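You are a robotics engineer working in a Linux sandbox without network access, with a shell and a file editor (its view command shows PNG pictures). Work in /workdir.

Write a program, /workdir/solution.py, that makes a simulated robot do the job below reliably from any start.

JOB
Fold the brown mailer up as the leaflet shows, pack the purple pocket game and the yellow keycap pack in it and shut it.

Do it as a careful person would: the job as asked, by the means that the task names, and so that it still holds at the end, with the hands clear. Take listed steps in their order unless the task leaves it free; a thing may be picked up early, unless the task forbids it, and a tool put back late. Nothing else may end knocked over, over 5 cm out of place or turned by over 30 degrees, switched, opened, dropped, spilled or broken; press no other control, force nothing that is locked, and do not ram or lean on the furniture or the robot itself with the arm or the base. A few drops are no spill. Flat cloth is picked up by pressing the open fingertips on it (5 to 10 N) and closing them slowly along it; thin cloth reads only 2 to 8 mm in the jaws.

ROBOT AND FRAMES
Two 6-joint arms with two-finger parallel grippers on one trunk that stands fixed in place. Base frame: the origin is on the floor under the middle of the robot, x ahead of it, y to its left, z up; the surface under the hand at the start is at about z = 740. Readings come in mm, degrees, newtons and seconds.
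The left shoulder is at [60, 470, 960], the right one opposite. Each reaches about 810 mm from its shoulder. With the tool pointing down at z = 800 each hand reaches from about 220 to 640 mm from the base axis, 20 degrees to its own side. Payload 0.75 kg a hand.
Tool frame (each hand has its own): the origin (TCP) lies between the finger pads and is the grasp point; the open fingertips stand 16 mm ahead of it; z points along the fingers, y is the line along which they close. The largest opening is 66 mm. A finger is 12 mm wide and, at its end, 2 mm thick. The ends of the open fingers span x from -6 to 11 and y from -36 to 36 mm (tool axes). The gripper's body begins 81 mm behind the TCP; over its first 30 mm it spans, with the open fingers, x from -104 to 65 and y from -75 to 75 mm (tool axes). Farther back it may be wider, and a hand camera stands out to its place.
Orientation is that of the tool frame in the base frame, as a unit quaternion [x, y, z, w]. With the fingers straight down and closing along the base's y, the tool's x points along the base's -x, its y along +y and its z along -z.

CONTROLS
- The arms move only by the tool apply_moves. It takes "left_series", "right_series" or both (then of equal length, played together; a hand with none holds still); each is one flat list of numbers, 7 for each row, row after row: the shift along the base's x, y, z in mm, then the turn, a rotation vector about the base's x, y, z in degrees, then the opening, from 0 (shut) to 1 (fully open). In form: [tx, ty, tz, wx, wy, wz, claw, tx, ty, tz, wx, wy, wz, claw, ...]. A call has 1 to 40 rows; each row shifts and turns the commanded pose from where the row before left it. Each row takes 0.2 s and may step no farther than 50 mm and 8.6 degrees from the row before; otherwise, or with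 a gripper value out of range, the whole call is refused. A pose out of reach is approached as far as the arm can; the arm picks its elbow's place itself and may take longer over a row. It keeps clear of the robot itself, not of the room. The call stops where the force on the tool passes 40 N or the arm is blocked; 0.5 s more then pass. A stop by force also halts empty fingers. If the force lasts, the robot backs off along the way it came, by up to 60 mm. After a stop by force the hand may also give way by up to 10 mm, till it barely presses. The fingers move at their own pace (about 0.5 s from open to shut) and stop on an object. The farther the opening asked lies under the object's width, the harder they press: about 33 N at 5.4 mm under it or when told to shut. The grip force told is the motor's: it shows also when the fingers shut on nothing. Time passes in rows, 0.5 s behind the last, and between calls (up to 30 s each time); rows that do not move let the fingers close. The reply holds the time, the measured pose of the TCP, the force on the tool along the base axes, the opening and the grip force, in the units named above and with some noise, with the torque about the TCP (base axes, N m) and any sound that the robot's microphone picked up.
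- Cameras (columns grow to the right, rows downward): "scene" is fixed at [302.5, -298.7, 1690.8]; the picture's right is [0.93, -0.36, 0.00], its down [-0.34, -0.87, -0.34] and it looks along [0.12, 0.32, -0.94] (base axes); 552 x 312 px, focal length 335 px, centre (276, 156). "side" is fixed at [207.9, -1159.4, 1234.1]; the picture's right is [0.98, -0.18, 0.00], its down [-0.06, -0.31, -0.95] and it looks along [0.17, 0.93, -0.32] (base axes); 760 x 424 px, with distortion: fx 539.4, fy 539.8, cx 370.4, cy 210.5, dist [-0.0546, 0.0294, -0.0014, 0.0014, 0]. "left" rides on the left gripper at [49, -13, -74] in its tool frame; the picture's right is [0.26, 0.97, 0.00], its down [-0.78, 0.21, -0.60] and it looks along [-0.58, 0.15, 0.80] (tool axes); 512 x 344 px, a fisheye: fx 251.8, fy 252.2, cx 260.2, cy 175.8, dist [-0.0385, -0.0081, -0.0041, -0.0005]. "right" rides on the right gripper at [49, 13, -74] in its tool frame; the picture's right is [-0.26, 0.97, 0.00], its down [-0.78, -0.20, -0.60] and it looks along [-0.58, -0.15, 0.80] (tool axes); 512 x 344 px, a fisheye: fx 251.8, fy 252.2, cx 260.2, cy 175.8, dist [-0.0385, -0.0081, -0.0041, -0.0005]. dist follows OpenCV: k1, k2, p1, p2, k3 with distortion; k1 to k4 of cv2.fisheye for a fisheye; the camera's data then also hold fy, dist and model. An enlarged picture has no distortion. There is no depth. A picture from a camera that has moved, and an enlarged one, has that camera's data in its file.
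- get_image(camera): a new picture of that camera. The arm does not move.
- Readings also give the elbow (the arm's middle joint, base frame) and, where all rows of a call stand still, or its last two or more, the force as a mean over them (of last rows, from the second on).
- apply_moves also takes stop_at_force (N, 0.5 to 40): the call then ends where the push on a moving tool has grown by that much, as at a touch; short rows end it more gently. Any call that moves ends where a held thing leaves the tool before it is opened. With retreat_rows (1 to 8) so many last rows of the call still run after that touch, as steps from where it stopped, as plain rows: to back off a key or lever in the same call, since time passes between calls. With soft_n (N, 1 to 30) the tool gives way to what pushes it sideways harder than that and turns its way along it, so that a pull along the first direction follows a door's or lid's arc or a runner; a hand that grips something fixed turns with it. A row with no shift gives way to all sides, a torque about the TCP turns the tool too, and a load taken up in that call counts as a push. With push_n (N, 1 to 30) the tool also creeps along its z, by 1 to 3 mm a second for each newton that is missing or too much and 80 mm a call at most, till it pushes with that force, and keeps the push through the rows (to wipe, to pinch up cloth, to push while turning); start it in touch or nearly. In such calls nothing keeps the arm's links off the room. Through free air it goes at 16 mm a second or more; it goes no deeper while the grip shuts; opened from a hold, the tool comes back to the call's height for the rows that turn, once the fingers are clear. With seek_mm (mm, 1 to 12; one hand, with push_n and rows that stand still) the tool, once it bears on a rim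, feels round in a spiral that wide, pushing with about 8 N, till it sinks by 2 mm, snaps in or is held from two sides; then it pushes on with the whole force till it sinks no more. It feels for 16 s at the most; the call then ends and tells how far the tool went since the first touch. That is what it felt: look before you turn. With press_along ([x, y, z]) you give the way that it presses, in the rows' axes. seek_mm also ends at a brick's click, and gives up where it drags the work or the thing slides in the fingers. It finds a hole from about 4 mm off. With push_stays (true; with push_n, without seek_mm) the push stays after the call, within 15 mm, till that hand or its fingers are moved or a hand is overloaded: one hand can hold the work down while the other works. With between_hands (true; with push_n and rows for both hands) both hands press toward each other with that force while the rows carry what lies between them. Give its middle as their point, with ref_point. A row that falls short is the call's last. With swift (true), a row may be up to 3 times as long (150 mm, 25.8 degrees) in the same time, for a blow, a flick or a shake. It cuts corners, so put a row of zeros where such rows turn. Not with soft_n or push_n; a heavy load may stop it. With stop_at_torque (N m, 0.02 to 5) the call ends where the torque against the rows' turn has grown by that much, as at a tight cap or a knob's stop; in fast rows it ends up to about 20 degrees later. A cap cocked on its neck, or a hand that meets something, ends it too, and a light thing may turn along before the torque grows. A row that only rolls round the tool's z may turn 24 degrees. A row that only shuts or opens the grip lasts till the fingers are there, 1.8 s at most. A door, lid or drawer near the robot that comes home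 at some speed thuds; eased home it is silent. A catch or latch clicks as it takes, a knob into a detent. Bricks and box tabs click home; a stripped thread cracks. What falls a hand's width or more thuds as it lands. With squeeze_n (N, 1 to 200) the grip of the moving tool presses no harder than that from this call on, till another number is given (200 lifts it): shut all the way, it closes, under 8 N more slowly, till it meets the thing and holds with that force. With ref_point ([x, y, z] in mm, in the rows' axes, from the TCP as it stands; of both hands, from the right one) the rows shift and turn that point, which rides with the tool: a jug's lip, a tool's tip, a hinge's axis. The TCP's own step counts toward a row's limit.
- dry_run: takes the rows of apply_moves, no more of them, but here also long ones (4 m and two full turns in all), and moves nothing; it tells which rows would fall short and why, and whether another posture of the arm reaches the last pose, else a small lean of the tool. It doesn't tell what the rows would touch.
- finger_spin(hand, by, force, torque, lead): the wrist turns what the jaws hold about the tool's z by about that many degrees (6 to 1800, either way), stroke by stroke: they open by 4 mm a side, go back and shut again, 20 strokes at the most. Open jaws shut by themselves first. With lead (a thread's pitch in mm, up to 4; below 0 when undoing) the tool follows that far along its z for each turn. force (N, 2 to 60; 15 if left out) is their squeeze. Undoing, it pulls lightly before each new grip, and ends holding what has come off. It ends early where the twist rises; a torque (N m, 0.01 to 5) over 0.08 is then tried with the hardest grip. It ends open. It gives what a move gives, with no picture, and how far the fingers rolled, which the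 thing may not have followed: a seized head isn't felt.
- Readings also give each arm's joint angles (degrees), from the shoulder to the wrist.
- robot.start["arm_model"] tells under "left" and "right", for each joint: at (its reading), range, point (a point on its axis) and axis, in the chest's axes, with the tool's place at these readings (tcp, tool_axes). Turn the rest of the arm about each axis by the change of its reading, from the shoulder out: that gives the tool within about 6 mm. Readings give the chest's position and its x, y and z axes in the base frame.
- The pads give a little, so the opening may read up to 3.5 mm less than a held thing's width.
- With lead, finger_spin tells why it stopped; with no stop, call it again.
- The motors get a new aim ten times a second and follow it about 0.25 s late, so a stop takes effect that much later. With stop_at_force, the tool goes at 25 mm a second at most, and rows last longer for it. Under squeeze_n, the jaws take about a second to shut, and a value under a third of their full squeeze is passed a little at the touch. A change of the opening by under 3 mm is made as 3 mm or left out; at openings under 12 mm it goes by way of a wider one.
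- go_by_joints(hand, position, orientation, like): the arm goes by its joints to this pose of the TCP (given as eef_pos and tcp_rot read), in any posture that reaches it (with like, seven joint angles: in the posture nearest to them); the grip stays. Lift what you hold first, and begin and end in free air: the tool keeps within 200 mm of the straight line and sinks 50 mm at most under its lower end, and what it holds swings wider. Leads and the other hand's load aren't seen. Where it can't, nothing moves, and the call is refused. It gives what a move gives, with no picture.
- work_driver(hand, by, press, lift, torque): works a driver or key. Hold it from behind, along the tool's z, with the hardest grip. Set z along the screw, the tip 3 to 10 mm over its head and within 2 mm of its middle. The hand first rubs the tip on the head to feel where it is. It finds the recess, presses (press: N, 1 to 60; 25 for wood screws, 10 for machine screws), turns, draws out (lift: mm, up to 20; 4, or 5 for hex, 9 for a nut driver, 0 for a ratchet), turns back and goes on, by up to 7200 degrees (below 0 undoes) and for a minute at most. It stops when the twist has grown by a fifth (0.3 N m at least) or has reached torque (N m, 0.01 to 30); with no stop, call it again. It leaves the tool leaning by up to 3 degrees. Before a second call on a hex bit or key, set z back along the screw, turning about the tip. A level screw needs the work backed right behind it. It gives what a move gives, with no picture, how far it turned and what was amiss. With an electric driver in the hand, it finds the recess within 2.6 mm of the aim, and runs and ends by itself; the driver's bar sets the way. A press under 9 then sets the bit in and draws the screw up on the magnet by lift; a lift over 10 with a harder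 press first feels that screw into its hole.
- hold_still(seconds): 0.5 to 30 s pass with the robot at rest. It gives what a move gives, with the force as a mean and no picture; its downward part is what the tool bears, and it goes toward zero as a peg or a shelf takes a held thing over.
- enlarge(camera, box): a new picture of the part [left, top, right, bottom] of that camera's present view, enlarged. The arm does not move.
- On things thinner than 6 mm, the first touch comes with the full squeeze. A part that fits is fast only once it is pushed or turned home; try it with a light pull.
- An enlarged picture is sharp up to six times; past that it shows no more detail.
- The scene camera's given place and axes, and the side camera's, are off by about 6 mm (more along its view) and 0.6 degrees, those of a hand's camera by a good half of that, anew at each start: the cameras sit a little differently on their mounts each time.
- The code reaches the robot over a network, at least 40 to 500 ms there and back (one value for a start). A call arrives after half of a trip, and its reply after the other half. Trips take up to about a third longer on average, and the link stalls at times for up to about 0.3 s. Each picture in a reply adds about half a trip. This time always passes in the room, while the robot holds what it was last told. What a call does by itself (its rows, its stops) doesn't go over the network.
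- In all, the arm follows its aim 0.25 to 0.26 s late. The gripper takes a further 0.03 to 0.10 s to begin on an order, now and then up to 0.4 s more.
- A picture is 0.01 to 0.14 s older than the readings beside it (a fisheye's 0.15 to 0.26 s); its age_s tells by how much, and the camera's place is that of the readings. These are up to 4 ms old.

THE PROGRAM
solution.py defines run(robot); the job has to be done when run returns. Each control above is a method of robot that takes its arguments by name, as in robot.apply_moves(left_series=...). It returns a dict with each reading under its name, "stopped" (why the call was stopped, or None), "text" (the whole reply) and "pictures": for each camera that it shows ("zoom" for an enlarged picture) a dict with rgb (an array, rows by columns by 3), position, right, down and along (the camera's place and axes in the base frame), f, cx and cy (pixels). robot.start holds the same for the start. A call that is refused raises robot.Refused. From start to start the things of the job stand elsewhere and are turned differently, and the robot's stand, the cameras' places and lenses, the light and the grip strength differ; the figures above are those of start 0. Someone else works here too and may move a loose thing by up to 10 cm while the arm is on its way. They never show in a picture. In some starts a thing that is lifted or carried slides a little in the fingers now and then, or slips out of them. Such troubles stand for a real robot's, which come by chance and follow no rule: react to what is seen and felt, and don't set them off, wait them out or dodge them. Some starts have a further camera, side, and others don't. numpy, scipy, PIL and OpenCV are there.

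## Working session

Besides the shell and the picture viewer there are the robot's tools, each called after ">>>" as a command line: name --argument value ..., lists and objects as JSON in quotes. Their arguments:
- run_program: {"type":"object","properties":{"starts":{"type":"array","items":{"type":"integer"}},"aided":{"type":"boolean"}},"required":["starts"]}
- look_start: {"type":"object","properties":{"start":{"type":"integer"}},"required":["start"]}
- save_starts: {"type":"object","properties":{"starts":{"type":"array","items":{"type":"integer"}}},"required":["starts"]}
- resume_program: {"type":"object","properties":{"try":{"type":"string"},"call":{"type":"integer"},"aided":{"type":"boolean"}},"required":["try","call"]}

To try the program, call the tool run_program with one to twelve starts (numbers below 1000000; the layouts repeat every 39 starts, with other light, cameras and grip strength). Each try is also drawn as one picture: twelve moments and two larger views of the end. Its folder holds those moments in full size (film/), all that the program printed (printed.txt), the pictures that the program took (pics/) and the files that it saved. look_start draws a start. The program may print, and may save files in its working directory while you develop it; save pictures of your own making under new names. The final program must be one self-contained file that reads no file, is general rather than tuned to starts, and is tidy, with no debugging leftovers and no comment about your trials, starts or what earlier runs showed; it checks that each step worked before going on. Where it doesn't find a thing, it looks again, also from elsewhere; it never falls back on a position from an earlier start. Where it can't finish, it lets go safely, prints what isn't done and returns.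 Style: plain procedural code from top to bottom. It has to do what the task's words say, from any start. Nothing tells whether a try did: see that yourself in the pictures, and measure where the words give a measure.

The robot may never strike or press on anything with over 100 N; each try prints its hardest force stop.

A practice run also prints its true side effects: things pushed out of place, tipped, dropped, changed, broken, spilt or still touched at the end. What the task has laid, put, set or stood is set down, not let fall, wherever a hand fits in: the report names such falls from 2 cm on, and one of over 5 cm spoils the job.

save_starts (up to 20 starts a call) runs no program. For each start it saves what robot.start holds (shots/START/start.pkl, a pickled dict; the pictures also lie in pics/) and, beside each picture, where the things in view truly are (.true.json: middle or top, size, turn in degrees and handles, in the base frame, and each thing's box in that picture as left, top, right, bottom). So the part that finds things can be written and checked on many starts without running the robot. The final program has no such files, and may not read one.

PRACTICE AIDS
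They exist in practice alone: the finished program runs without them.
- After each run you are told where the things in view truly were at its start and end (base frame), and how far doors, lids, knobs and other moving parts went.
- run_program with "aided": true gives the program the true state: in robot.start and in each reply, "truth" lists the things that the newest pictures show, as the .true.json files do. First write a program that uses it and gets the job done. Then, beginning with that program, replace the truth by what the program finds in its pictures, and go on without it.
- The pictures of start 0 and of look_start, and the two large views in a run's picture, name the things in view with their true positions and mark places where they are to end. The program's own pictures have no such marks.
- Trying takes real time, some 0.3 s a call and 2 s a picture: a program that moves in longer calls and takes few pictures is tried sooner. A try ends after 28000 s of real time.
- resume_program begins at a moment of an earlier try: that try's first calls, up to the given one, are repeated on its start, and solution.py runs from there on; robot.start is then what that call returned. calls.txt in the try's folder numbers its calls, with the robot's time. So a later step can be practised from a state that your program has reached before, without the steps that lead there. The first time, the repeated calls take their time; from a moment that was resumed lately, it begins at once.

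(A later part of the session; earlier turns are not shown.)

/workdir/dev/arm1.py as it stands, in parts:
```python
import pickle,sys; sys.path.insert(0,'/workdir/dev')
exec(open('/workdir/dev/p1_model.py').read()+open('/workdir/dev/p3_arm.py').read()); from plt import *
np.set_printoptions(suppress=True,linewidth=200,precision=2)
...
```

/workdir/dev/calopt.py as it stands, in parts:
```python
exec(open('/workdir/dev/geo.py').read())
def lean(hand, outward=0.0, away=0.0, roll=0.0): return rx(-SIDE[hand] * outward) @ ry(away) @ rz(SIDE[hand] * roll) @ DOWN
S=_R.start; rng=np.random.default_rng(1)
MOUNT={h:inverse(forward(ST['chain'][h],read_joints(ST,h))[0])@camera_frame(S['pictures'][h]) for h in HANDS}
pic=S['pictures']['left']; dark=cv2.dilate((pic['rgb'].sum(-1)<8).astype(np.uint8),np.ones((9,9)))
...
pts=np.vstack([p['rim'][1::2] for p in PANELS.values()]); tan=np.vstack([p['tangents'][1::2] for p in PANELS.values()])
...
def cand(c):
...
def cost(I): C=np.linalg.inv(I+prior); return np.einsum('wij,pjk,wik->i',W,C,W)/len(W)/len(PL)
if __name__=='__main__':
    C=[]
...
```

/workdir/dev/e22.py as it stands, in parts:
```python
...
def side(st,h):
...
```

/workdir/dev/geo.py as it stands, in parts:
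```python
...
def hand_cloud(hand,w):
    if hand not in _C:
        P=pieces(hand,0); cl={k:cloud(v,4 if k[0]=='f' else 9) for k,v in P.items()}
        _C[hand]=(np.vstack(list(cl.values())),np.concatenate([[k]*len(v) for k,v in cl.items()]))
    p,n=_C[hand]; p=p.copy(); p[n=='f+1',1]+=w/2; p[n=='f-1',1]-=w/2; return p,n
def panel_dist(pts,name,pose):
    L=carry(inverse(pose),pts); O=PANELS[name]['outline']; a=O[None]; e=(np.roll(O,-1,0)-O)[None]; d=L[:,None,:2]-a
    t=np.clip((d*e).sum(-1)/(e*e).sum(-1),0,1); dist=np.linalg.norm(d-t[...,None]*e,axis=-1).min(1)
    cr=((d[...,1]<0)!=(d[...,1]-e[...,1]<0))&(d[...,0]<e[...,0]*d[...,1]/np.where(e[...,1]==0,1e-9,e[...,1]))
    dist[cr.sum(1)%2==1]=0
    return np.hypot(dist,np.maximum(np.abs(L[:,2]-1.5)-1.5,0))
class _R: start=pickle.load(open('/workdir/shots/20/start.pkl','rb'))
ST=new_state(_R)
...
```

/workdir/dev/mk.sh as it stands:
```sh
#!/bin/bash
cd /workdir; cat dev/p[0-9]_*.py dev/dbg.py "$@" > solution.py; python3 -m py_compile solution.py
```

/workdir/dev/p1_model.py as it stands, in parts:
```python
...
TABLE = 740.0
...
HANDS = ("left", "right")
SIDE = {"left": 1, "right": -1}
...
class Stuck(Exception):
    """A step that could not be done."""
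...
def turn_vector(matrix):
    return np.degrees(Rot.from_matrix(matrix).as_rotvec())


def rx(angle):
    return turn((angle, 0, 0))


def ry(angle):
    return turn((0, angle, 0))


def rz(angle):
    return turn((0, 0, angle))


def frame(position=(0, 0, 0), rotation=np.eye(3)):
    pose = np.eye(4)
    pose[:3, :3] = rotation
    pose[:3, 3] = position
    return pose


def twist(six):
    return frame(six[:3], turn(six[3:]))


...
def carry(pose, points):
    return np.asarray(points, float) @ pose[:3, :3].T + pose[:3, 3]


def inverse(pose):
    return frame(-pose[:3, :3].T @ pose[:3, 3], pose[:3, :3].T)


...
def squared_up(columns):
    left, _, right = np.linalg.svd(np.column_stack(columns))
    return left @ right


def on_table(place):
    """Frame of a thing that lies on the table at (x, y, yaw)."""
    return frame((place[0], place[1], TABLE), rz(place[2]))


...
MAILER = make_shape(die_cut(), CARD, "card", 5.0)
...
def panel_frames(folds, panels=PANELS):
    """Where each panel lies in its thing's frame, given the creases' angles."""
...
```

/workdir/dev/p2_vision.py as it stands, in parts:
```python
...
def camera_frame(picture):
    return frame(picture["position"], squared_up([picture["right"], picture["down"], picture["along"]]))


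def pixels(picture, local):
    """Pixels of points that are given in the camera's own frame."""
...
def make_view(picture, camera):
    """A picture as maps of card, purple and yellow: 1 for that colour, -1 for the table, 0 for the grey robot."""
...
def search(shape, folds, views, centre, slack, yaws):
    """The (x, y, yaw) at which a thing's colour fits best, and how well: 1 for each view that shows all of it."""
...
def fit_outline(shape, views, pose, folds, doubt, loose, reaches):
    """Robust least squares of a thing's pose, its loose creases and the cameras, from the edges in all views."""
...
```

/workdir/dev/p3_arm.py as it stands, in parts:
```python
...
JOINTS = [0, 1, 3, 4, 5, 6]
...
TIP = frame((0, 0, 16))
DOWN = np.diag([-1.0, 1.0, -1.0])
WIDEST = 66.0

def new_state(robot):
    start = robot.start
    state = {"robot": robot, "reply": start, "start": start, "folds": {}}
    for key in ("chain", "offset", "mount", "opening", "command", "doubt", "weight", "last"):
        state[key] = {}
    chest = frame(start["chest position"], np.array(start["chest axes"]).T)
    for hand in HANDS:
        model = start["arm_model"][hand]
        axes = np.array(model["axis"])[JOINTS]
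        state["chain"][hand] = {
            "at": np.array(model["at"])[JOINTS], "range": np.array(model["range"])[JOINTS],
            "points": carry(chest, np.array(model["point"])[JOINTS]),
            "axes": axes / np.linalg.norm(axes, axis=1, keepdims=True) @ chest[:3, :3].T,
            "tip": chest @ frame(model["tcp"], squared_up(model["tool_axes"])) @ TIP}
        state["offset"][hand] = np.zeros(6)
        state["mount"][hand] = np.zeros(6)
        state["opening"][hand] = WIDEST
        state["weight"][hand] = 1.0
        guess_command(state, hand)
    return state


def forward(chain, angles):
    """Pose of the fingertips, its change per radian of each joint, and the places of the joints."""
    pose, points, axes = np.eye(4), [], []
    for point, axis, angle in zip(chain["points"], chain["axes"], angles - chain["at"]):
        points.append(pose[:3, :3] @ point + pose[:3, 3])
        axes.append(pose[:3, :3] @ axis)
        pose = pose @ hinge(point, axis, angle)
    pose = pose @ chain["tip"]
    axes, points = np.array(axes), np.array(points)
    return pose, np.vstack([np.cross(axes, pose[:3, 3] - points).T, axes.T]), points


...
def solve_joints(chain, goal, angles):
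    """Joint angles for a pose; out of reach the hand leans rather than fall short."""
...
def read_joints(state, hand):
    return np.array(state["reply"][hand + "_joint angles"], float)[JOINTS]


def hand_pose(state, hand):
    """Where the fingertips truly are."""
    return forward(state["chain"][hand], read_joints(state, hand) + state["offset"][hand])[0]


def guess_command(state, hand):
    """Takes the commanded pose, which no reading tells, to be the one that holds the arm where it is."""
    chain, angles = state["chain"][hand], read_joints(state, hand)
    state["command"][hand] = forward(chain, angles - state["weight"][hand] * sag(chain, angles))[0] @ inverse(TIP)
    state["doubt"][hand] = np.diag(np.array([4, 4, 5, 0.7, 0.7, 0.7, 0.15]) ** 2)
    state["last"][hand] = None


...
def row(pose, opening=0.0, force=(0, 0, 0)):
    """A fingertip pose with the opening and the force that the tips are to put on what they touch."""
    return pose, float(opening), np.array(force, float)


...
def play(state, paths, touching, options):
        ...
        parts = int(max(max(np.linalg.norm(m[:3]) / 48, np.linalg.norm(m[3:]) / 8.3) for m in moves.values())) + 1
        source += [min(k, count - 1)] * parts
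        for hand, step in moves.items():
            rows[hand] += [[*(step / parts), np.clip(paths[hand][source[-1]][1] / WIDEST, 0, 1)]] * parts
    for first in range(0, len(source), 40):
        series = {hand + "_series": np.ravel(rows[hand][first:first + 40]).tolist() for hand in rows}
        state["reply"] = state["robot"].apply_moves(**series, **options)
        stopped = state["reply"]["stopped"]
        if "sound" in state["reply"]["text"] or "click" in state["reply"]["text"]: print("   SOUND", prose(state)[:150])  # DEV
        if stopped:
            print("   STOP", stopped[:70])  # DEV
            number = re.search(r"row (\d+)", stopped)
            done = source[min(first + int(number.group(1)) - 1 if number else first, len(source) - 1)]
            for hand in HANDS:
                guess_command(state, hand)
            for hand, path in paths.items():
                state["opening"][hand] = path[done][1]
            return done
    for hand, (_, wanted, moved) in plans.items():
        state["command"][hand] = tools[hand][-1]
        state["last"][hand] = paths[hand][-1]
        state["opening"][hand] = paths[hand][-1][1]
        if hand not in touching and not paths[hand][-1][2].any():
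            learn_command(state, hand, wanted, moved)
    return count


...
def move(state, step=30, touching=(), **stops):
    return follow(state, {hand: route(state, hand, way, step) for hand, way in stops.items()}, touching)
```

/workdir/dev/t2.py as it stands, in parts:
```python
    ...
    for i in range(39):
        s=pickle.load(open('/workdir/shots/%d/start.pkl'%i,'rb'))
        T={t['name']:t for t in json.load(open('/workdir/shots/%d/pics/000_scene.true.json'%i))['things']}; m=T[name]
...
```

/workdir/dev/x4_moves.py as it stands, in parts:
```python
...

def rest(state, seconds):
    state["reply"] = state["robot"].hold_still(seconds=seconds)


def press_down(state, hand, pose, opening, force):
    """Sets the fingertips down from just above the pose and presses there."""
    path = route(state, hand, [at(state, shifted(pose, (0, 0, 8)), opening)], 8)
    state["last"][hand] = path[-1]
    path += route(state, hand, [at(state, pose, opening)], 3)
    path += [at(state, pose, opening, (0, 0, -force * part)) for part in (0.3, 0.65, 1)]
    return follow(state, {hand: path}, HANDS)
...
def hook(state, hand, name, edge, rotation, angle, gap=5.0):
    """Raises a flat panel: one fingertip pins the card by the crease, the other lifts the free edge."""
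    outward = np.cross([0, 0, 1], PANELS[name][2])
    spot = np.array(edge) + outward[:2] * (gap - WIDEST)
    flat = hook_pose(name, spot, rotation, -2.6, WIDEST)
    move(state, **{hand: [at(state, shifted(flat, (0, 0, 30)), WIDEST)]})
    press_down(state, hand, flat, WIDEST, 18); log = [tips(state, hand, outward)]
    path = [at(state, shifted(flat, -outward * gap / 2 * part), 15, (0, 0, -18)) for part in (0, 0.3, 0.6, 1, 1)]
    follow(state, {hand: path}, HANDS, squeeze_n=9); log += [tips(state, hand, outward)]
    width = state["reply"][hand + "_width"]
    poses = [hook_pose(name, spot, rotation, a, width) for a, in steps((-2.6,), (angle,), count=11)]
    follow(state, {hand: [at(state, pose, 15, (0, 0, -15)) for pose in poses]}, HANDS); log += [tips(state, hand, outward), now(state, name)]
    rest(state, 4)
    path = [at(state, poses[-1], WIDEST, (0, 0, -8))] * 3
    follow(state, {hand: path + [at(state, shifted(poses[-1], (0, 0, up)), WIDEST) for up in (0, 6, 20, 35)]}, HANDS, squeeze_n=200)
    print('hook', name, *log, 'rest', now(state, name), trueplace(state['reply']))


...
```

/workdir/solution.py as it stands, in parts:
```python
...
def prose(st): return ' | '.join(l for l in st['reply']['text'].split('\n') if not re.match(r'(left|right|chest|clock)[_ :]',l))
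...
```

```bash
cd /workdir/dev; python3 - <<'E'
s=open('p3_arm.py').read()
a=s.index('def new_state'); b=s.index('def forward')
s=s[:a]+'''def new_state(robot):
    """All that the program knows: about the arms, the cameras, the mailer and the packs."""
    start = robot.start
    state = {"robot": robot, "reply": start, "lenses": start["pictures"], "folds": {}, "packs": {}, "sights": [],
             "mount": {name: np.zeros(6) for name in start["pictures"]},
             "chain": {}, "offset": {}, "weight": {}, "command": {}, "doubt": {}, "last": {}}
    chest = frame(start["chest position"], np.array(start["chest axes"]).T)
    for hand in HANDS:
        model = start["arm_model"][hand]
        axes = np.array(model["axis"])[JOINTS]
        state["chain"][hand] = {
            "at": np.array(model["at"])[JOINTS], "range": np.array(model["range"])[JOINTS],
            "points": carry(chest, np.array(model["point"])[JOINTS]),
            "axes": axes / np.linalg.norm(axes, axis=1, keepdims=True) @ chest[:3, :3].T,
            "tip": chest @ frame(model["tcp"], squared_up(model["tool_axes"])) @ TIP}
        state["offset"][hand], state["weight"][hand] = np.zeros(6), 1.0
        guess_command(state, hand)
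    return state


'''+s[b:]
s=s.replace('''            for hand, path in paths.items():
                state["opening"][hand] = path[done][1]
''','').replace('''        state["opening"][hand] = paths[hand][-1][1]\n''','')
s=s.replace('''        if "sound" in state["reply"]["text"] or "click" in state["reply"]["text"]: print("   SOUND", prose(state)[:150])  # DEV\n''','').replace('''            print("   STOP", stopped[:70])  # DEV\n''','')
s+='''

def rest(state, seconds):
    state["reply"] = state["robot"].hold_still(seconds=seconds)


def lean(hand, outward=0.0, away=0.0, roll=0.0):
    """Tool axes: rolled, then leaning away from the robot and out to the hand's own side."""
    return rx(-SIDE[hand] * outward) @ ry(away) @ rz(SIDE[hand] * roll) @ DOWN
'''
open('p3_arm.py','w').write(s)
E
cat > p4_look.py <<'E'


# ---------------------------------------------------------------- calibration
# A sight is a camera's pose as measured from the flat blank. Many sights give the joints' offsets,
# the cameras' errors on their mounts and the blank's place.

SIGHT_POSES = [(270, 140, 880, 20, -25, -15), (320, 220, 850, -5, -10, -75), (350, 330, 860, 60, 25, -45),
               (340, 140, 900, 50, -15, 60), (410, 290, 860, 55, -10, 165), (400, 140, 860, 0, 0, 165)]
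OFFSET_DOUBT = np.array([1.2, 1.2, 1.2, 2.5, 2.5, 2.5])
LYING = np.array([30, 30, 0.3, 0.1, 0.1, 10])       # how a thing on the table may lie off its expected pose


def mount_doubt(name):
    return np.array([3, 3, 7, 0.35, 0.35, 0.35] if name in HANDS else [7, 7, 15, 0.6, 0.6, 0.6])


def camera_doubt(name):
    """How far a calibrated camera may still be off in one picture."""
    return np.repeat([1.0, 0.15] if name in HANDS else [0.4, 0.03], 3)


def true_camera(state, name, picture, angles):
    camera = camera_frame(picture) @ twist(state["mount"][name])
    if name not in HANDS:
        return camera
    chain = state["chain"][name]
    return forward(chain, angles + state["offset"][name])[0] @ inverse(forward(chain, angles)[0]) @ camera


def take_view(state, name, around=None):
    """A new picture; that of a fixed camera is enlarged around the given point."""
    robot, picture = state["robot"], None
    if name not in HANDS and around is not None:
        lens = state["lenses"][name]
        local = carry(inverse(camera_frame(lens)), around)
        size = np.array(lens["rgb"].shape[1::-1])
        half = np.minimum(290 * lens["f"] / np.linalg.norm(local), size / 2 - 1)
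        middle = np.clip(pixels(lens, local), half, size - half)
        box = [int(edge) for edge in (*(middle - half), *(middle + half))]
        picture = robot.enlarge(camera=name, box=box)["pictures"]["zoom"]
    picture = picture or robot.get_image(camera=name)["pictures"][name]
    angles = read_joints(state, name) if name in HANDS else None
    view = make_view(picture, true_camera(state, name, picture, angles))
    return {**view, "name": name, "angles": angles, "doubt": camera_doubt(name)}


def fixed_cameras(state):
    return [name for name in state["lenses"] if name not in HANDS]


def take_views(state, hands):
    middle = carry(on_table(state["place"]), (60, 0, 30))
    return [take_view(state, name, middle) for name in fixed_cameras(state) + list(hands)]


def measure_sight(view, place, rough):
    """The camera's pose in the blank's frame, with the weights of its six numbers; None if the blank isn't seen."""
    reaches, doubt = (6, 4, 3, 2, 2), 5 * camera_doubt("left")
    if rough:
        place = search(MAILER, {}, [view], place, (72, 72), place[2] + np.arange(-12, 13, 3))[0]
        reaches, doubt = (24, 16, 10) + reaches, np.repeat([15, 4], 3)
    fitted = fit_outline(MAILER, [{**view, "doubt": doubt}], on_table(place), {}, np.full(6, 0.01), {}, reaches)
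    if fitted["hits"] < 70:
        return None
    spread = fitted["spread"][6:, 6:] + np.diag(camera_doubt(view["name"]) ** 2) / 2
    return {"name": view["name"], "picture": view["picture"], "angles": view["angles"],
            "camera": inverse(fitted["pose"]) @ fitted["cameras"][0],
            "weights": np.linalg.inv(np.linalg.cholesky(spread))}


def adjust(state, groups):
    """Fits offsets, mounts and one place of the blank for each group of sights; returns the sights that agree."""
    names = list(state["mount"])
    prior = np.concatenate([OFFSET_DOUBT] * 2 + [mount_doubt(name) for name in names])

    def misses(x):
        state["offset"].update(zip(HANDS, x[:12].reshape(2, 6)))
        state["mount"].update(zip(names, x[12:len(prior)].reshape(-1, 6)))
        found = []
        for (_, sights), place in zip(groups, x[len(prior):].reshape(-1, 3)):
            for sight in sights:
                camera = true_camera(state, sight["name"], sight["picture"], sight["angles"])
                error = inverse(on_table(place) @ sight["camera"]) @ camera
                found.append(sight["weights"] @ np.r_[error[:3, 3], turn_vector(error[:3, :3])])
        return np.array(found).reshape(-1, 6)

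    x = np.concatenate([*state["offset"].values(), *state["mount"].values(), *(place for place, _ in groups)])
    for tolerance in (30, 8, 4):
        trust = 1 / np.hypot(1, np.linalg.norm(misses(x), axis=1, keepdims=True) / tolerance) ** 2
        x = least_squares(lambda y: np.r_[(misses(y) * trust).ravel(), y[:len(prior)] / prior], x, max_nfev=4).x
    sizes = np.linalg.norm(misses(x), axis=1)
    state["place"] = x[-3:]
    state["sizes"] = sizes  # DEV
    return [sight for sight, size in zip(sum((sights for _, sights in groups), []), sizes) if size < 8]


def learn_from(state, views, rough):
    """Adds the views' sights of the flat blank to the calibration; tells whether enough of them agree."""
    for searching in [True] * rough + [False]:
        sights = [measure_sight(view, state["place"], searching) for view in views]
        groups = state["sights"] + [(state["place"], [sight for sight in sights if sight])]
        if not groups[-1][1]:
            return False
        agreed = adjust(state, groups)
        for view in views:
            view["camera"] = true_camera(state, view["name"], view["picture"], view["angles"])
    if any(sum(sight["name"] == hand for sight in agreed) < len(SIGHT_POSES) - 1 for hand in HANDS):
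        return False
    state["sights"] = groups[:-1] + [(state["place"], groups[-1][1])]
    return True


def calibrate(state):
    """Finds the blank and shows it to both hand cameras from several sides; returns those views."""
    for _ in range(3):
        views = []
        for k, (x, y, z, *angles) in enumerate(SIGHT_POSES):
            move(state, **{hand: [row(frame((x, SIDE[hand] * y, z), lean(hand, *angles)), WIDEST)] for hand in HANDS})
            views += [take_view(state, hand) for hand in HANDS]
            if k == 2:
                overview = [take_view(state, name) for name in fixed_cameras(state)]
                state["place"] = search(MAILER, {}, views + overview, np.array([320, 0]), (160, 260), range(-60, 61, 4))[0]
                views += take_views(state, ())
        if learn_from(state, views, True):
            for view in overview:
                view["camera"] = true_camera(state, view["name"], view["picture"], None)
            return views + overview
    raise Stuck("the flat mailer was not found")
E
cat > dbg.py <<'E'


import pickle,glob,os,time
OUT={}
np.set_printoptions(suppress=True,linewidth=200,precision=1)
def tdict(r):
    t=r['truth']; t=t if isinstance(t,list) else t['things']
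    return {x['name'].replace('brown mailer ',''):x for x in t}
SHORT={'front wall':'F','back wall':'B','lid':'L','tuck flap':'T'}
for _h in('left','right'):
    for _n,_s in(('front ear','fe'),('back ear','be'),('outer wall','o'),('wall top','t'),('inner wall','i'),('lid wing','w')): SHORT[_h+' '+_n]=_h[0]+_s
def angs(r):
    if 'truth' not in r: return ''
    T=tdict(r); m=T.get('brown mailer',{})
    return '%s %s t%s '%(np.array(m.get('centre',[0])).astype(int),m.get('yaw',-90)+90,m.get('tilt'))+' '.join('%s:%d'%(s,T[n]['now']) for n,s in SHORT.items() if n in T and abs(T[n]['now'])>0.6)
def trueplace(r):
    T=tdict(r); m=T['brown mailer']
    return np.array([*m['centre'][:2],m['yaw']+90.])
def dump(): pickle.dump(OUT,open('out.pkl','wb'))
def slim(views): return [{k:v[k] for k in('picture','camera','name','angles','doubt')} for v in views]
def rp(st,tag,h,short=False):
    Mi=inverse(on_table(st['place'])); H=Mi@hand_pose(st,h); w=st['reply'][h+'_width']
    print(tag.ljust(6),h[0],carry(H,(0,w/2,0)).round().astype(int),carry(H,(0,-w/2,0)).round().astype(int),'w',w,st['reply'][h+'_grasp_force'],'f',np.round(st['reply'][h+'_force']).astype(int),'' if short else angs(st['reply']),st['reply']['stopped'] or '')
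class Count:
    def __init__(s,robot,n=0): s.r=robot; s.n=n; s.start=robot.start; s.Refused=robot.Refused
    def __getattr__(s,name):
        f=getattr(s.r,name)
        def g(**k):
            s.n+=1; r=f(**k)
            if r.get('stopped'): print('   STOP',s.n,r['stopped'][:90])
            if r.get('heard'): print('   HEARD',s.n,r['heard'])
            return r
        return g
def ck(st,name):
    d={k:v for k,v in st.items() if k!='robot'}; d['ncalls']=st['robot'].n
    pickle.dump(d,open('ck_%s.pkl'%name,'wb')); print('CK',name,st['robot'].n,'t',st['reply'].get('clock'))
def load(robot,runno,name):
    st=pickle.load(open(glob.glob('/workdir/runs/%s*'%runno)[0]+'/ck_%s.pkl'%name,'rb')); st['robot']=Count(robot,st['ncalls']); return st
E
cat > dry.py <<'E'
exec(open('/workdir/dev/geo.py').read())
LOG=[]
def play(state,paths,touching,options):
    n=len(next(iter(paths.values()))); state['reply']=dict(state['reply'],stopped=None,heard='click, click')
    for k in range(n):
        for h,p in paths.items():
            q=solve_joints(state['chain'][h],p[k][0],read_joints(state,h)); state['reply'][h+'_joint angles']=np.insert(q,2,0); state['last'][h]=p[k]
            state['reply'][h+'_width']=p[k][1] if not options.get('squeeze_n',200)<100 else state.get('fake_w',60)
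        LOG.append((state.get('tag'),{h:(hand_pose(state,h),state['reply'][h+'_width'],read_joints(state,h),np.linalg.norm(hand_pose(state,h)[:3,3]-state['last'][h][0][:3,3]) if state['last'][h] else 0) for h in HANDS},np.array(state.get('place',[0,0,0])),dict(state['folds']),list(paths)))
    return n
def rest(state,s): pass
def report(foot=530,walls=True):
    res={}
    for i,(tag,H,place,folds,moving) in enumerate(LOG):
        r=res.setdefault(tag,{'n':0}); r['n']+=1; A={}
        def low(k,v,note=''):
            if k not in r or v<r[k][0]: r[k]=(round(float(v)),str(r['n'])+note)
        for h,(pose,w,q,err) in H.items():
            p,n=hand_cloud(h,w); far=p[:,2]<-30; p=carry(pose,p); pts=forward(ST['chain'][h],q)[2]; A[h]=(p,np.linspace(pts[2],pts[4],12))
            if h not in moving: continue
            low('ik',-err,h[0]); low('table',p[far,2].min()-TABLE,h[0]); low('beam',min(np.hypot(np.maximum(p[:,0]-178,0),np.maximum(p[:,2]-833,0)).min(),np.hypot(np.maximum(A[h][1][:,0]-178,0),np.maximum(A[h][1][:,2]-833,0)).min()-35),h[0])
            m=(p[:,2]<1010)&(np.abs(p[:,1])<260)
            if m.any(): low('leaf',(foot+(p[m,2]-740)*.33-p[m,0]).min(),h[0])
            if walls:
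                for name,f in panel_frames(folds).items():
                    if f[2,2]<.99 or f[2,3]>1: d=panel_dist(p[far],name,on_table(place)@f); low('card',d.min(),h[0]+' '+name+' '+n[far][d.argmin()])
        a,b=A['left'],A['right']
        if a[0][:,1].min()-b[0][:,1].max()<60:
            t=cKDTree(b[0]); low('hands',min(t.query(a[0][::2])[0].min(),t.query(a[1])[0].min()-35,cKDTree(a[0]).query(b[1])[0].min()-35))
    lim={'ik':-1,'table':8,'beam':25,'leaf':25,'card':8,'hands':40}
    for tag,r in res.items(): print(str(tag).ljust(12),r['n'],' '.join('%s=%d@%s'%(k,*v) for k,v in r.items() if k!='n' and v[0]<lim[k]))
E
cat > t.py <<'E'
exec(open('/workdir/dev/dry.py').read())
for s in (20,):
    _R.start=pickle.load(open('/workdir/shots/%d/start.pkl'%s,'rb')); st=new_state(_R)
    for k,(x,y,z,*a) in enumerate(SIGHT_POSES+SIGHT_POSES[:1]):
        st['tag']=k; move(st,**{h:[row(frame((x,SIDE[h]*y,z),lean(h,*a)),66)] for h in HANDS}); print(read_joints(st,'left'),read_joints(st,'right'))
report(490)
print(st['chain']['left']['range'])
exec(open('/workdir/dev/calopt.py').read().split("if __name__")[0].split('\n',1)[1])
r=[cand(c) for c in SIGHT_POSES]; print([x and min(x[3]) for x in r]); print(np.sqrt(cost(sum(x[1] for x in r if x))).tolist())
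E
python3 t.py
```

```text
[ 65.7   0.4 130.4 -36.5  25.6  85.1] [ 65.7   0.4 130.4 -36.5  25.6  85.1]
[ 50.4  10.1 117.6 -14.1  50.6 -16.3] [ 50.4  10.1 117.6 -14.1  50.7 -16.3]
[ -4.4  28.9 113.   48.7  86.6 -90. ] [ -4.4  28.9 113.   48.7  86.6 -90. ]
[ 37.2   3.8 133.9  98.5  26.   15.9] [ 37.2   3.8 133.8  98.5  26.   16. ]
[  1.1  16.8 129.   78.7  55.  109.9] [  1.1  16.8 129.   78.7  55.  109.9]
[  44.2   29.    84.    -0.    66.9 -150.9] [  44.2   29.    84.1   -0.    66.9 -150.9]
[ 65.7   0.4 130.4 -36.5  25.6  85.1] [ 65.7   0.4 130.4 -36.5  25.6  85.1]
0            10 
1            15 
2            11 
3            16 
4            14 
5            38 leaf=-8@18r
6            34 hands=28@16
[[-175.  175.]
 [-104.   70.]
 [   2.  178.]
 [-175.  175.]
 [-105.  126.]
 [-175.  175.]]
[np.int64(153), np.int64(168), np.int64(180), np.int64(168), np.int64(202), np.int64(121)]
[0.6372032080577432, 0.593465324163409, 0.8644198858253522]
```

```bash
cd /workdir/dev; python3 - <<'E'
s=open('p4_look.py').read()
a=s.index('SIGHT_POSES'); b=s.index('OFFSET_DOUBT')
s=s[:a]+'''SIGHT_POSES = [(270, 140, 880, 20, -25, -15), (410, 290, 860, 55, -10, 165), (340, 140, 900, 50, -15, 60),
               (320, 220, 850, -5, -10, -75), (350, 330, 860, 60, 25, -45), (400, 140, 860, 0, 0, 170)]
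'''+s[b:]
a=s.index('def calibrate')
s=s[:a]+'''def calibrate(state):
    """Finds the blank and shows it to all cameras, to those of the hands from several sides; returns the views."""
    for _ in range(3):
        views = []
        for k, (x, y, z, *angles) in enumerate(SIGHT_POSES):
            move(state, **{hand: [row(frame((x, SIDE[hand] * y, z), lean(hand, *angles)), WIDEST)] for hand in HANDS})
            views += [take_view(state, hand) for hand in HANDS]
            if k == 4:
                state["place"], _ = search(MAILER, {}, views, np.array([320, 0]), (160, 260), range(-60, 61, 4))
                views += take_views(state, ())
        if learn_from(state, views, True):
            return views
    raise Stuck("the flat mailer was not found")
'''
open('p4_look.py','w').write(s)
E
python3 t.py | sed -n 8,14p
cat > f1.py <<'E'
def run(robot):
    st=new_state(Count(robot)); t0=time.process_time()
    try:
        views=calibrate(st); OUT['views']=slim(views); OUT['st']={k:v for k,v in st.items() if k!='robot'}
        print(st['place'],st['sizes'],time.process_time()-t0)
        for h in HANDS: print(h,st['offset'][h],st['mount'][h])
        ck(st,'a')
    finally: dump()
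E
./mk.sh dev/f1.py
```

```text
0            10 
1            17 
2            14 
3            17 
4            11 
5            20 
6            33 hands=27@15
```

>>> run_program --starts '[20,21,24,13]'

```text
start 20: the program ran to its end; ended at 36 s after 20 calls; force stops 0; side effects: none; picture: runs/066_start20/film.png
truly, at the start (base frame, mm): brown mailer middle [316.0, -14.0, 741.0], turned -88.0 degrees; purple pocket game middle [437.0, 232.0, 748.0], turned 35.0 degrees; brown mailer inside top [320.0, -14.0, 743.0], turned -88.0 degrees; yellow keycap pack middle [402.0, -379.0, 748.0], turned -41.0 degrees; brown mailer left outer wall middle [313.0, 98.0, 741.0], turned to -0.0 degrees (shut 90.0, open 0.0); brown mailer left wall top middle [312.0, 130.0, 741.0], turned to 0.0 degrees (shut 90.0, open 0.0); brown mailer left inner wall middle [311.0, 161.0, 741.0], turned to 0.0 degrees (shut 90.0, open 0.0); brown mailer left back ear middle [392.0, 91.0, 741.0], turned to 0.0 degrees (shut 90.0, open 0.0); brown mailer right inner wall middle [321.0, -189.0, 741.0], turned to 0.0 degrees (shut 90.0, open 0.0); brown mailer left front ear middle [233.0, 86.0, 741.0], turned to -0.0 degrees (shut 90.0, open 0.0); brown mailer right wall top middle [320.0, -158.0, 741.0], turned to 0.0 degrees (shut 90.0, open 0.0); brown mailer right back ear middle [399.0, -115.0, 741.0], turned to 0.0 degrees (shut 90.0, open 0.0); brown mailer back wall middle [397.0, -12.0, 741.0], turned to -0.0 degrees (shut 90.0, open 0.0); brown mailer left lid wing middle [474.0, 83.0, 741.0], turned to 0.0 degrees (shut 90.0, open 0.0); brown mailer right outer wall middle [319.0, -126.0, 741.0], turned to -0.0 degrees (shut 90.0, open 0.0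); brown mailer right lid wing middle [480.0, -102.0, 741.0], turned to 0.0 degrees (shut 90.0, open 0.0)
truly, at the end (base frame, mm): brown mailer middle [316.0, -14.0, 741.0], turned -88.0 degrees; purple pocket game middle [437.0, 232.0, 748.0], turned 35.0 degrees; brown mailer inside top [320.0, -14.0, 743.0], turned -88.0 degrees; yellow keycap pack middle [402.0, -379.0, 748.0], turned -41.0 degrees; brown mailer right back ear middle [399.0, -115.0, 741.0], turned to 0.0 degrees (shut 90.0, open 0.0); brown mailer left back ear middle [392.0, 91.0, 741.0], turned to 0.0 degrees (shut 90.0, open 0.0); brown mailer right wall top middle [320.0, -158.0, 741.0], turned to 0.0 degrees (shut 90.0, open 0.0); brown mailer right outer wall middle [319.0, -126.0, 741.0], turned to -0.0 degrees (shut 90.0, open 0.0); brown mailer right lid wing middle [480.0, -102.0, 741.0], turned to 0.0 degrees (shut 90.0, open 0.0); brown mailer left wall top middle [312.0, 130.0, 741.0], turned to 0.0 degrees (shut 90.0, open 0.0); brown mailer right inner wall middle [321.0, -189.0, 741.0], turned to 0.0 degrees (shut 90.0, open 0.0); brown mailer left inner wall middle [311.0, 161.0, 741.0], turned to 0.0 degrees (shut 90.0, open 0.0); brown mailer left lid wing middle [474.0, 83.0, 741.0], turned to 0.0 degrees (shut 90.0, open 0.0); brown mailer left outer wall middle [313.0, 98.0, 741.0], turned to -0.0 degrees (shut 90.0, open 0.0); brown mailer back wall middle [397.0, -12.0, 741.0], turned to -0.0 degrees (shut 90.0, open 0.0); brown mailer lid middle [476.0, -9.0, 741.0], turned to -0.0 degrees (shut 90.0, open 0.0)
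truly, parts that move: brown mailer left outer wall turns from 90 (shut) to 0 (open) degrees: -0 at the start, -0 to -0 on the way, -0 at the end; brown mailer left wall top turns from 90 (shut) to 0 (open) degrees: 0 at the start, 0 to 0 on the way, 0 at the end; brown mailer left inner wall turns from 90 (shut) to 0 (open) degrees: 0 at the start, 0 to 0 on the way, 0 at the end; brown mailer left back ear turns from 90 (shut) to 0 (open) degrees: 0 at the start, 0 to 0 on the way, 0 at the end; brown mailer right inner wall turns from 90 (shut) to 0 (open) degrees: 0 at the start, 0 to 0 on the way, 0 at the end; brown mailer left front ear turns from 90 (shut) to 0 (open) degrees: -0 at the start, -0 to -0 on the way, -0 at the end; brown mailer right wall top turns from 90 (shut) to 0 (open) degrees: 0 at the start, 0 to 0 on the way, 0 at the end; brown mailer right back ear turns from 90 (shut) to 0 (open) degrees: 0 at the start, 0 to 0 on the way, 0 at the end
[314.8 -11.7   1.8] [1.3 0.9 1.5 1.6 0.6 0.8 1.2 1.2 1.5 1.7 0.4 0.2 1.8 1. ] 7.498698339999999
left [-0.3  0.5 -0.6 -0.1  2.  -2.4] [-0.5 -0.  -3.8  0.3  0.1  0.1]
right [-1.1  0.3 -0.5  3.3  1.2  0.3] [ 1.9 -2.6 -4.5 -0.4 -0.  -0. ]
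CK a 20 t 36.0

start 21: the program ran to its end; ended at 37 s after 20 calls; force stops 0; side effects: none; picture: runs/066_start21/film.png
truly, at the start (base frame, mm): brown mailer middle [239.0, 41.0, 741.0], turned -86.0 degrees; purple pocket game middle [269.0, 309.0, 748.0], turned -76.0 degrees; brown mailer inside top [243.0, 42.0, 743.0], turned -86.0 degrees; yellow keycap pack middle [281.0, -313.0, 748.0], turned -80.0 degrees; brown mailer left lid wing middle [394.0, 144.0, 741.0], turned to 0.0 degrees (shut 90.0, open 0.0); brown mailer left back ear middle [312.0, 149.0, 741.0], turned to 0.0 degrees (shut 90.0, open 0.0); brown mailer lid middle [399.0, 52.0, 741.0], turned to -0.0 degrees (shut 90.0, open 0.0); brown mailer back wall middle [320.0, 46.0, 741.0], turned to -0.0 degrees (shut 90.0, open 0.0); brown mailer left outer wall middle [232.0, 153.0, 741.0], turned to -0.0 degrees (shut 90.0, open 0.0); brown mailer left wall top middle [230.0, 185.0, 741.0], turned to 0.0 degrees (shut 90.0, open 0.0); brown mailer left inner wall middle [228.0, 216.0, 741.0], turned to 0.0 degrees (shut 90.0, open 0.0); brown mailer tuck flap middle [474.0, 56.0, 741.0], turned to -0.0 degrees (shut 90.0, open 0.0); brown mailer right back ear middle [325.0, -56.0, 741.0], turned to 0.0 degrees (shut 90.0, open 0.0); brown mailer right inner wall middle [250.0, -134.0, 741.0], turned to 0.0 degrees (shut 90.0, open 0.0); brown mailer right wall top middle [248.0, -102.0, 741.0], turned to 0.0 degrees (shut 90.0, open 0.0); brown mailer right outer wall middle [246.0, -71.0, 741.0], turned to -0.0 degrees (shut 90.0, open 0.0)
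truly, at the end (base frame, mm): brown mailer middle [239.0, 41.0, 741.0], turned -86.0 degrees; purple pocket game middle [269.0, 309.0, 748.0], turned -76.0 degrees; brown mailer inside top [243.0, 42.0, 743.0], turned -86.0 degrees; yellow keycap pack middle [281.0, -313.0, 748.0], turned -80.0 degrees; brown mailer left lid wing middle [394.0, 144.0, 741.0], turned to 0.0 degrees (shut 90.0, open 0.0); brown mailer lid middle [399.0, 52.0, 741.0], turned to -0.0 degrees (shut 90.0, open 0.0); brown mailer left back ear middle [312.0, 149.0, 741.0], turned to 0.0 degrees (shut 90.0, open 0.0); brown mailer right lid wing middle [405.0, -41.0, 741.0], turned to 0.0 degrees (shut 90.0, open 0.0); brown mailer tuck flap middle [474.0, 56.0, 741.0], turned to -0.0 degrees (shut 90.0, open 0.0); brown mailer back wall middle [320.0, 46.0, 741.0], turned to -0.0 degrees (shut 90.0, open 0.0); brown mailer right back ear middle [325.0, -56.0, 741.0], turned to 0.0 degrees (shut 90.0, open 0.0); brown mailer right inner wall middle [250.0, -134.0, 741.0], turned to 0.0 degrees (shut 90.0, open 0.0); brown mailer right wall top middle [248.0, -102.0, 741.0], turned to 0.0 degrees (shut 90.0, open 0.0); brown mailer left outer wall middle [232.0, 153.0, 741.0], turned to -0.0 degrees (shut 90.0, open 0.0); brown mailer right outer wall middle [246.0, -71.0, 741.0], turned to -0.0 degrees (shut 90.0, open 0.0); brown mailer left wall top middle [230.0, 185.0, 741.0], turned to 0.0 degrees (shut 90.0, open 0.0)
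truly, parts that move: brown mailer left lid wing turns from 90 (shut) to 0 (open) degrees: 0 at the start, 0 to 0 on the way, 0 at the end; brown mailer left back ear turns from 90 (shut) to 0 (open) degrees: 0 at the start, 0 to 0 on the way, 0 at the end; brown mailer lid turns from 90 (shut) to 0 (open) degrees: -0 at the start, -0 to -0 on the way, -0 at the end; brown mailer back wall turns from 90 (shut) to 0 (open) degrees: -0 at the start, -0 to -0 on the way, -0 at the end; brown mailer left outer wall turns from 90 (shut) to 0 (open) degrees: -0 at the start, -0 to -0 on the way, -0 at the end; brown mailer left wall top turns from 90 (shut) to 0 (open) degrees: 0 at the start, 0 to 0 on the way, 0 at the end; brown mailer left inner wall turns from 90 (shut) to 0 (open) degrees: 0 at the start, 0 to 0 on the way, 0 at the end; brown mailer tuck flap turns from 90 (shut) to 0 (open) degrees: -0 at the start, -0 to -0 on the way, -0 at the end
[244.9  39.4   2.7] [1.7 1.3 1.2 0.6 1.8 1.1 2.6 1.5 1.5 1.2 0.5 0.3 1.4 1.6] 7.816975069
left [ 1.1  0.4 -0.3 -1.  -3.1  2.7] [-0.  -3.2  0.9 -0.3  0.1  0. ]
right [-1.7  0.  -0.2  2.   1.4 -1.1] [-1.6 -0.7  5.3 -0.3  0.1  0.1]
CK a 20 t 36.5

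start 24: the program ran to its end; ended at 42 s after 20 calls; force stops 0; side effects: none; picture: runs/066_start24/film.png
truly, at the start (base frame, mm): brown mailer middle [296.0, -11.0, 741.0], turned -55.0 degrees; purple pocket game middle [323.0, 333.0, 748.0], turned 6.0 degrees; brown mailer inside top [299.0, -9.0, 743.0], turned -55.0 degrees; yellow keycap pack middle [263.0, -246.0, 748.0], turned 148.0 degrees; brown mailer right front ear middle [289.0, -141.0, 741.0], turned to -0.0 degrees (shut 90.0, open 0.0); brown mailer right wall top middle [377.0, -130.0, 741.0], turned to 0.0 degrees (shut 90.0, open 0.0); brown mailer right outer wall middle [359.0, -103.0, 741.0], turned to -0.0 degrees (shut 90.0, open 0.0); brown mailer right inner wall middle [395.0, -155.0, 741.0], turned to 0.0 degrees (shut 90.0, open 0.0); brown mailer left outer wall middle [232.0, 81.0, 741.0], turned to -0.0 degrees (shut 90.0, open 0.0); brown mailer left back ear middle [303.0, 119.0, 741.0], turned to 0.0 degrees (shut 90.0, open 0.0); brown mailer left wall top middle [214.0, 107.0, 741.0], turned to 0.0 degrees (shut 90.0, open 0.0); brown mailer left inner wall middle [197.0, 133.0, 741.0], turned to 0.0 degrees (shut 90.0, open 0.0); brown mailer front wall middle [229.0, -57.0, 741.0], turned to 0.0 degrees (shut 90.0, open 0.0); brown mailer back wall middle [363.0, 35.0, 741.0], turned to -0.0 degrees (shut 90.0, open 0.0); brown mailer left front ear middle [172.0, 28.0, 741.0], turned to -0.0 degrees (shut 90.0, open 0.0); brown mailer right back ear middle [420.0, -51.0, 741.0], turned to 0.0 degrees (shut 90.0, open 0.0)
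truly, at the end (base frame, mm): brown mailer middle [296.0, -11.0, 741.0], turned -55.0 degrees; purple pocket game middle [323.0, 333.0, 748.0], turned 6.0 degrees; brown mailer inside top [299.0, -9.0, 743.0], turned -55.0 degrees; yellow keycap pack middle [263.0, -246.0, 748.0], turned 148.0 degrees; brown mailer right inner wall middle [395.0, -155.0, 741.0], turned to 0.0 degrees (shut 90.0, open 0.0); brown mailer right wall top middle [377.0, -130.0, 741.0], turned to 0.0 degrees (shut 90.0, open 0.0); brown mailer left lid wing middle [376.0, 156.0, 741.0], turned to 0.0 degrees (shut 90.0, open 0.0); brown mailer right outer wall middle [359.0, -103.0, 741.0], turned to -0.0 degrees (shut 90.0, open 0.0); brown mailer lid middle [428.0, 80.0, 741.0], turned to -0.0 degrees (shut 90.0, open 0.0); brown mailer right back ear middle [420.0, -51.0, 741.0], turned to 0.0 degrees (shut 90.0, open 0.0); brown mailer tuck flap middle [490.0, 123.0, 741.0], turned to -0.0 degrees (shut 90.0, open 0.0); brown mailer left back ear middle [303.0, 119.0, 741.0], turned to 0.0 degrees (shut 90.0, open 0.0); brown mailer back wall middle [363.0, 35.0, 741.0], turned to -0.0 degrees (shut 90.0, open 0.0); brown mailer right front ear middle [289.0, -141.0, 741.0], turned to -0.0 degrees (shut 90.0, open 0.0); brown mailer right lid wing middle [481.0, 4.0, 741.0], turned to 0.0 degrees (shut 90.0, open 0.0); brown mailer left outer wall middle [232.0, 81.0, 741.0], turned to -0.0 degrees (shut 90.0, open 0.0)
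truly, parts that move: brown mailer right front ear turns from 90 (shut) to 0 (open) degrees: -0 at the start, -0 to -0 on the way, -0 at the end; brown mailer right wall top turns from 90 (shut) to 0 (open) degrees: 0 at the start, 0 to 0 on the way, 0 at the end; brown mailer right outer wall turns from 90 (shut) to 0 (open) degrees: -0 at the start, -0 to -0 on the way, -0 at the end; brown mailer right inner wall turns from 90 (shut) to 0 (open) degrees: 0 at the start, 0 to 0 on the way, 0 at the end; brown mailer left outer wall turns from 90 (shut) to 0 (open) degrees: -0 at the start, -0 to -0 on the way, -0 at the end; brown mailer left back ear turns from 90 (shut) to 0 (open) degrees: 0 at the start, 0 to 0 on the way, 0 at the end; brown mailer left wall top turns from 90 (shut) to 0 (open) degrees: 0 at the start, 0 to 0 on the way, 0 at the end; brown mailer left inner wall turns from 90 (shut) to 0 (open) degrees: 0 at the start, 0 to 0 on the way, 0 at the end
[299.9 -14.1  34.1] [1.4 1.2 1.7 1.1 0.9 0.5 0.8 0.3 1.  0.4 0.2 0.3 1.  0.7] 7.462682045
left [-0.   0.2 -0.3  1.7 -2.1 -2.8] [-1.5 -3.7  0.3 -0.1  0.1  0.2]
right [-1.   0.3 -0.2  0.8  0.6  0.3] [-2.3  0.3  0.  -0.1  0.1  0.1]
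CK a 20 t 40.6

start 13: the program ran to its end; ended at 39 s after 20 calls; force stops 0; side effects: none; picture: runs/066_start13/film.png
truly, at the start (base frame, mm): brown mailer middle [276.0, 10.0, 741.0], turned -57.0 degrees; purple pocket game middle [374.0, 321.0, 748.0], turned 142.0 degrees; brown mailer inside top [279.0, 12.0, 743.0], turned -57.0 degrees; yellow keycap pack middle [299.0, -244.0, 748.0], turned -73.0 degrees; brown mailer left back ear middle [287.0, 140.0, 741.0], turned to 0.0 degrees (shut 90.0, open 0.0); brown mailer left lid wing middle [361.0, 175.0, 741.0], turned to 0.0 degrees (shut 90.0, open 0.0); brown mailer back wall middle [344.0, 54.0, 741.0], turned to -0.0 degrees (shut 90.0, open 0.0); brown mailer lid middle [411.0, 97.0, 741.0], turned to -0.0 degrees (shut 90.0, open 0.0); brown mailer left outer wall middle [216.0, 105.0, 741.0], turned to -0.0 degrees (shut 90.0, open 0.0); brown mailer left wall top middle [198.0, 131.0, 741.0], turned to 0.0 degrees (shut 90.0, open 0.0); brown mailer tuck flap middle [475.0, 138.0, 741.0], turned to -0.0 degrees (shut 90.0, open 0.0); brown mailer left inner wall middle [181.0, 158.0, 741.0], turned to 0.0 degrees (shut 90.0, open 0.0); brown mailer right lid wing middle [462.0, 19.0, 741.0], turned to 0.0 degrees (shut 90.0, open 0.0); brown mailer right back ear middle [399.0, -33.0, 741.0], turned to 0.0 degrees (shut 90.0, open 0.0); brown mailer left front ear middle [153.0, 54.0, 741.0], turned to -0.0 degrees (shut 90.0, open 0.0); brown mailer right front ear middle [265.0, -119.0, 741.0], turned to -0.0 degrees (shut 90.0, open 0.0)
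truly, at the end (base frame, mm): brown mailer middle [276.0, 10.0, 741.0], turned -57.0 degrees; purple pocket game middle [374.0, 321.0, 748.0], turned 142.0 degrees; brown mailer inside top [279.0, 12.0, 743.0], turned -57.0 degrees; yellow keycap pack middle [299.0, -244.0, 748.0], turned -73.0 degrees; brown mailer right inner wall middle [371.0, -137.0, 741.0], turned to 0.0 degrees (shut 90.0, open 0.0); brown mailer lid middle [411.0, 97.0, 741.0], turned to -0.0 degrees (shut 90.0, open 0.0); brown mailer left lid wing middle [361.0, 175.0, 741.0], turned to 0.0 degrees (shut 90.0, open 0.0); brown mailer right wall top middle [354.0, -111.0, 741.0], turned to 0.0 degrees (shut 90.0, open 0.0); brown mailer tuck flap middle [475.0, 138.0, 741.0], turned to -0.0 degrees (shut 90.0, open 0.0); brown mailer right outer wall middle [336.0, -84.0, 741.0], turned to -0.0 degrees (shut 90.0, open 0.0); brown mailer back wall middle [344.0, 54.0, 741.0], turned to -0.0 degrees (shut 90.0, open 0.0); brown mailer right back ear middle [399.0, -33.0, 741.0], turned to 0.0 degrees (shut 90.0, open 0.0); brown mailer left back ear middle [287.0, 140.0, 741.0], turned to 0.0 degrees (shut 90.0, open 0.0); brown mailer right lid wing middle [462.0, 19.0, 741.0], turned to 0.0 degrees (shut 90.0, open 0.0); brown mailer right front ear middle [265.0, -119.0, 741.0], turned to -0.0 degrees (shut 90.0, open 0.0); brown mailer left outer wall middle [216.0, 105.0, 741.0], turned to -0.0 degrees (shut 90.0, open 0.0)
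truly, parts that move: brown mailer left back ear turns from 90 (shut) to 0 (open) degrees: 0 at the start, 0 to 0 on the way, 0 at the end; brown mailer left lid wing turns from 90 (shut) to 0 (open) degrees: 0 at the start, 0 to 0 on the way, 0 at the end; brown mailer back wall turns from 90 (shut) to 0 (open) degrees: -0 at the start, -0 to -0 on the way, -0 at the end; brown mailer lid turns from 90 (shut) to 0 (open) degrees: -0 at the start, -0 to -0 on the way, -0 at the end; brown mailer left outer wall turns from 90 (shut) to 0 (open) degrees: -0 at the start, -0 to -0 on the way, -0 at the end; brown mailer left wall top turns from 90 (shut) to 0 (open) degrees: 0 at the start, 0 to 0 on the way, 0 at the end; brown mailer tuck flap turns from 90 (shut) to 0 (open) degrees: -0 at the start, -0 to -0 on the way, -0 at the end; brown mailer left inner wall turns from 90 (shut) to 0 (open) degrees: 0 at the start, 0 to 0 on the way, 0 at the end
[279.   13.1  32.1] [2.1 1.4 1.8 0.8 1.5 1.1 1.6 2.4 2.7 2.  0.3 0.6 1.4 1.9] 7.465480817000001
left [ 1.9  0.7 -0.3 -4.9 -1.9 -2.8] [ 2.5 -1.9  2.7  0.   0.3  0.3]
right [-0.7  0.4 -0.5  1.2  0.7 -7.5] [ 0.8  0.3  0.4  0.1  0.2 -0.1]
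CK a 20 t 38.8
```

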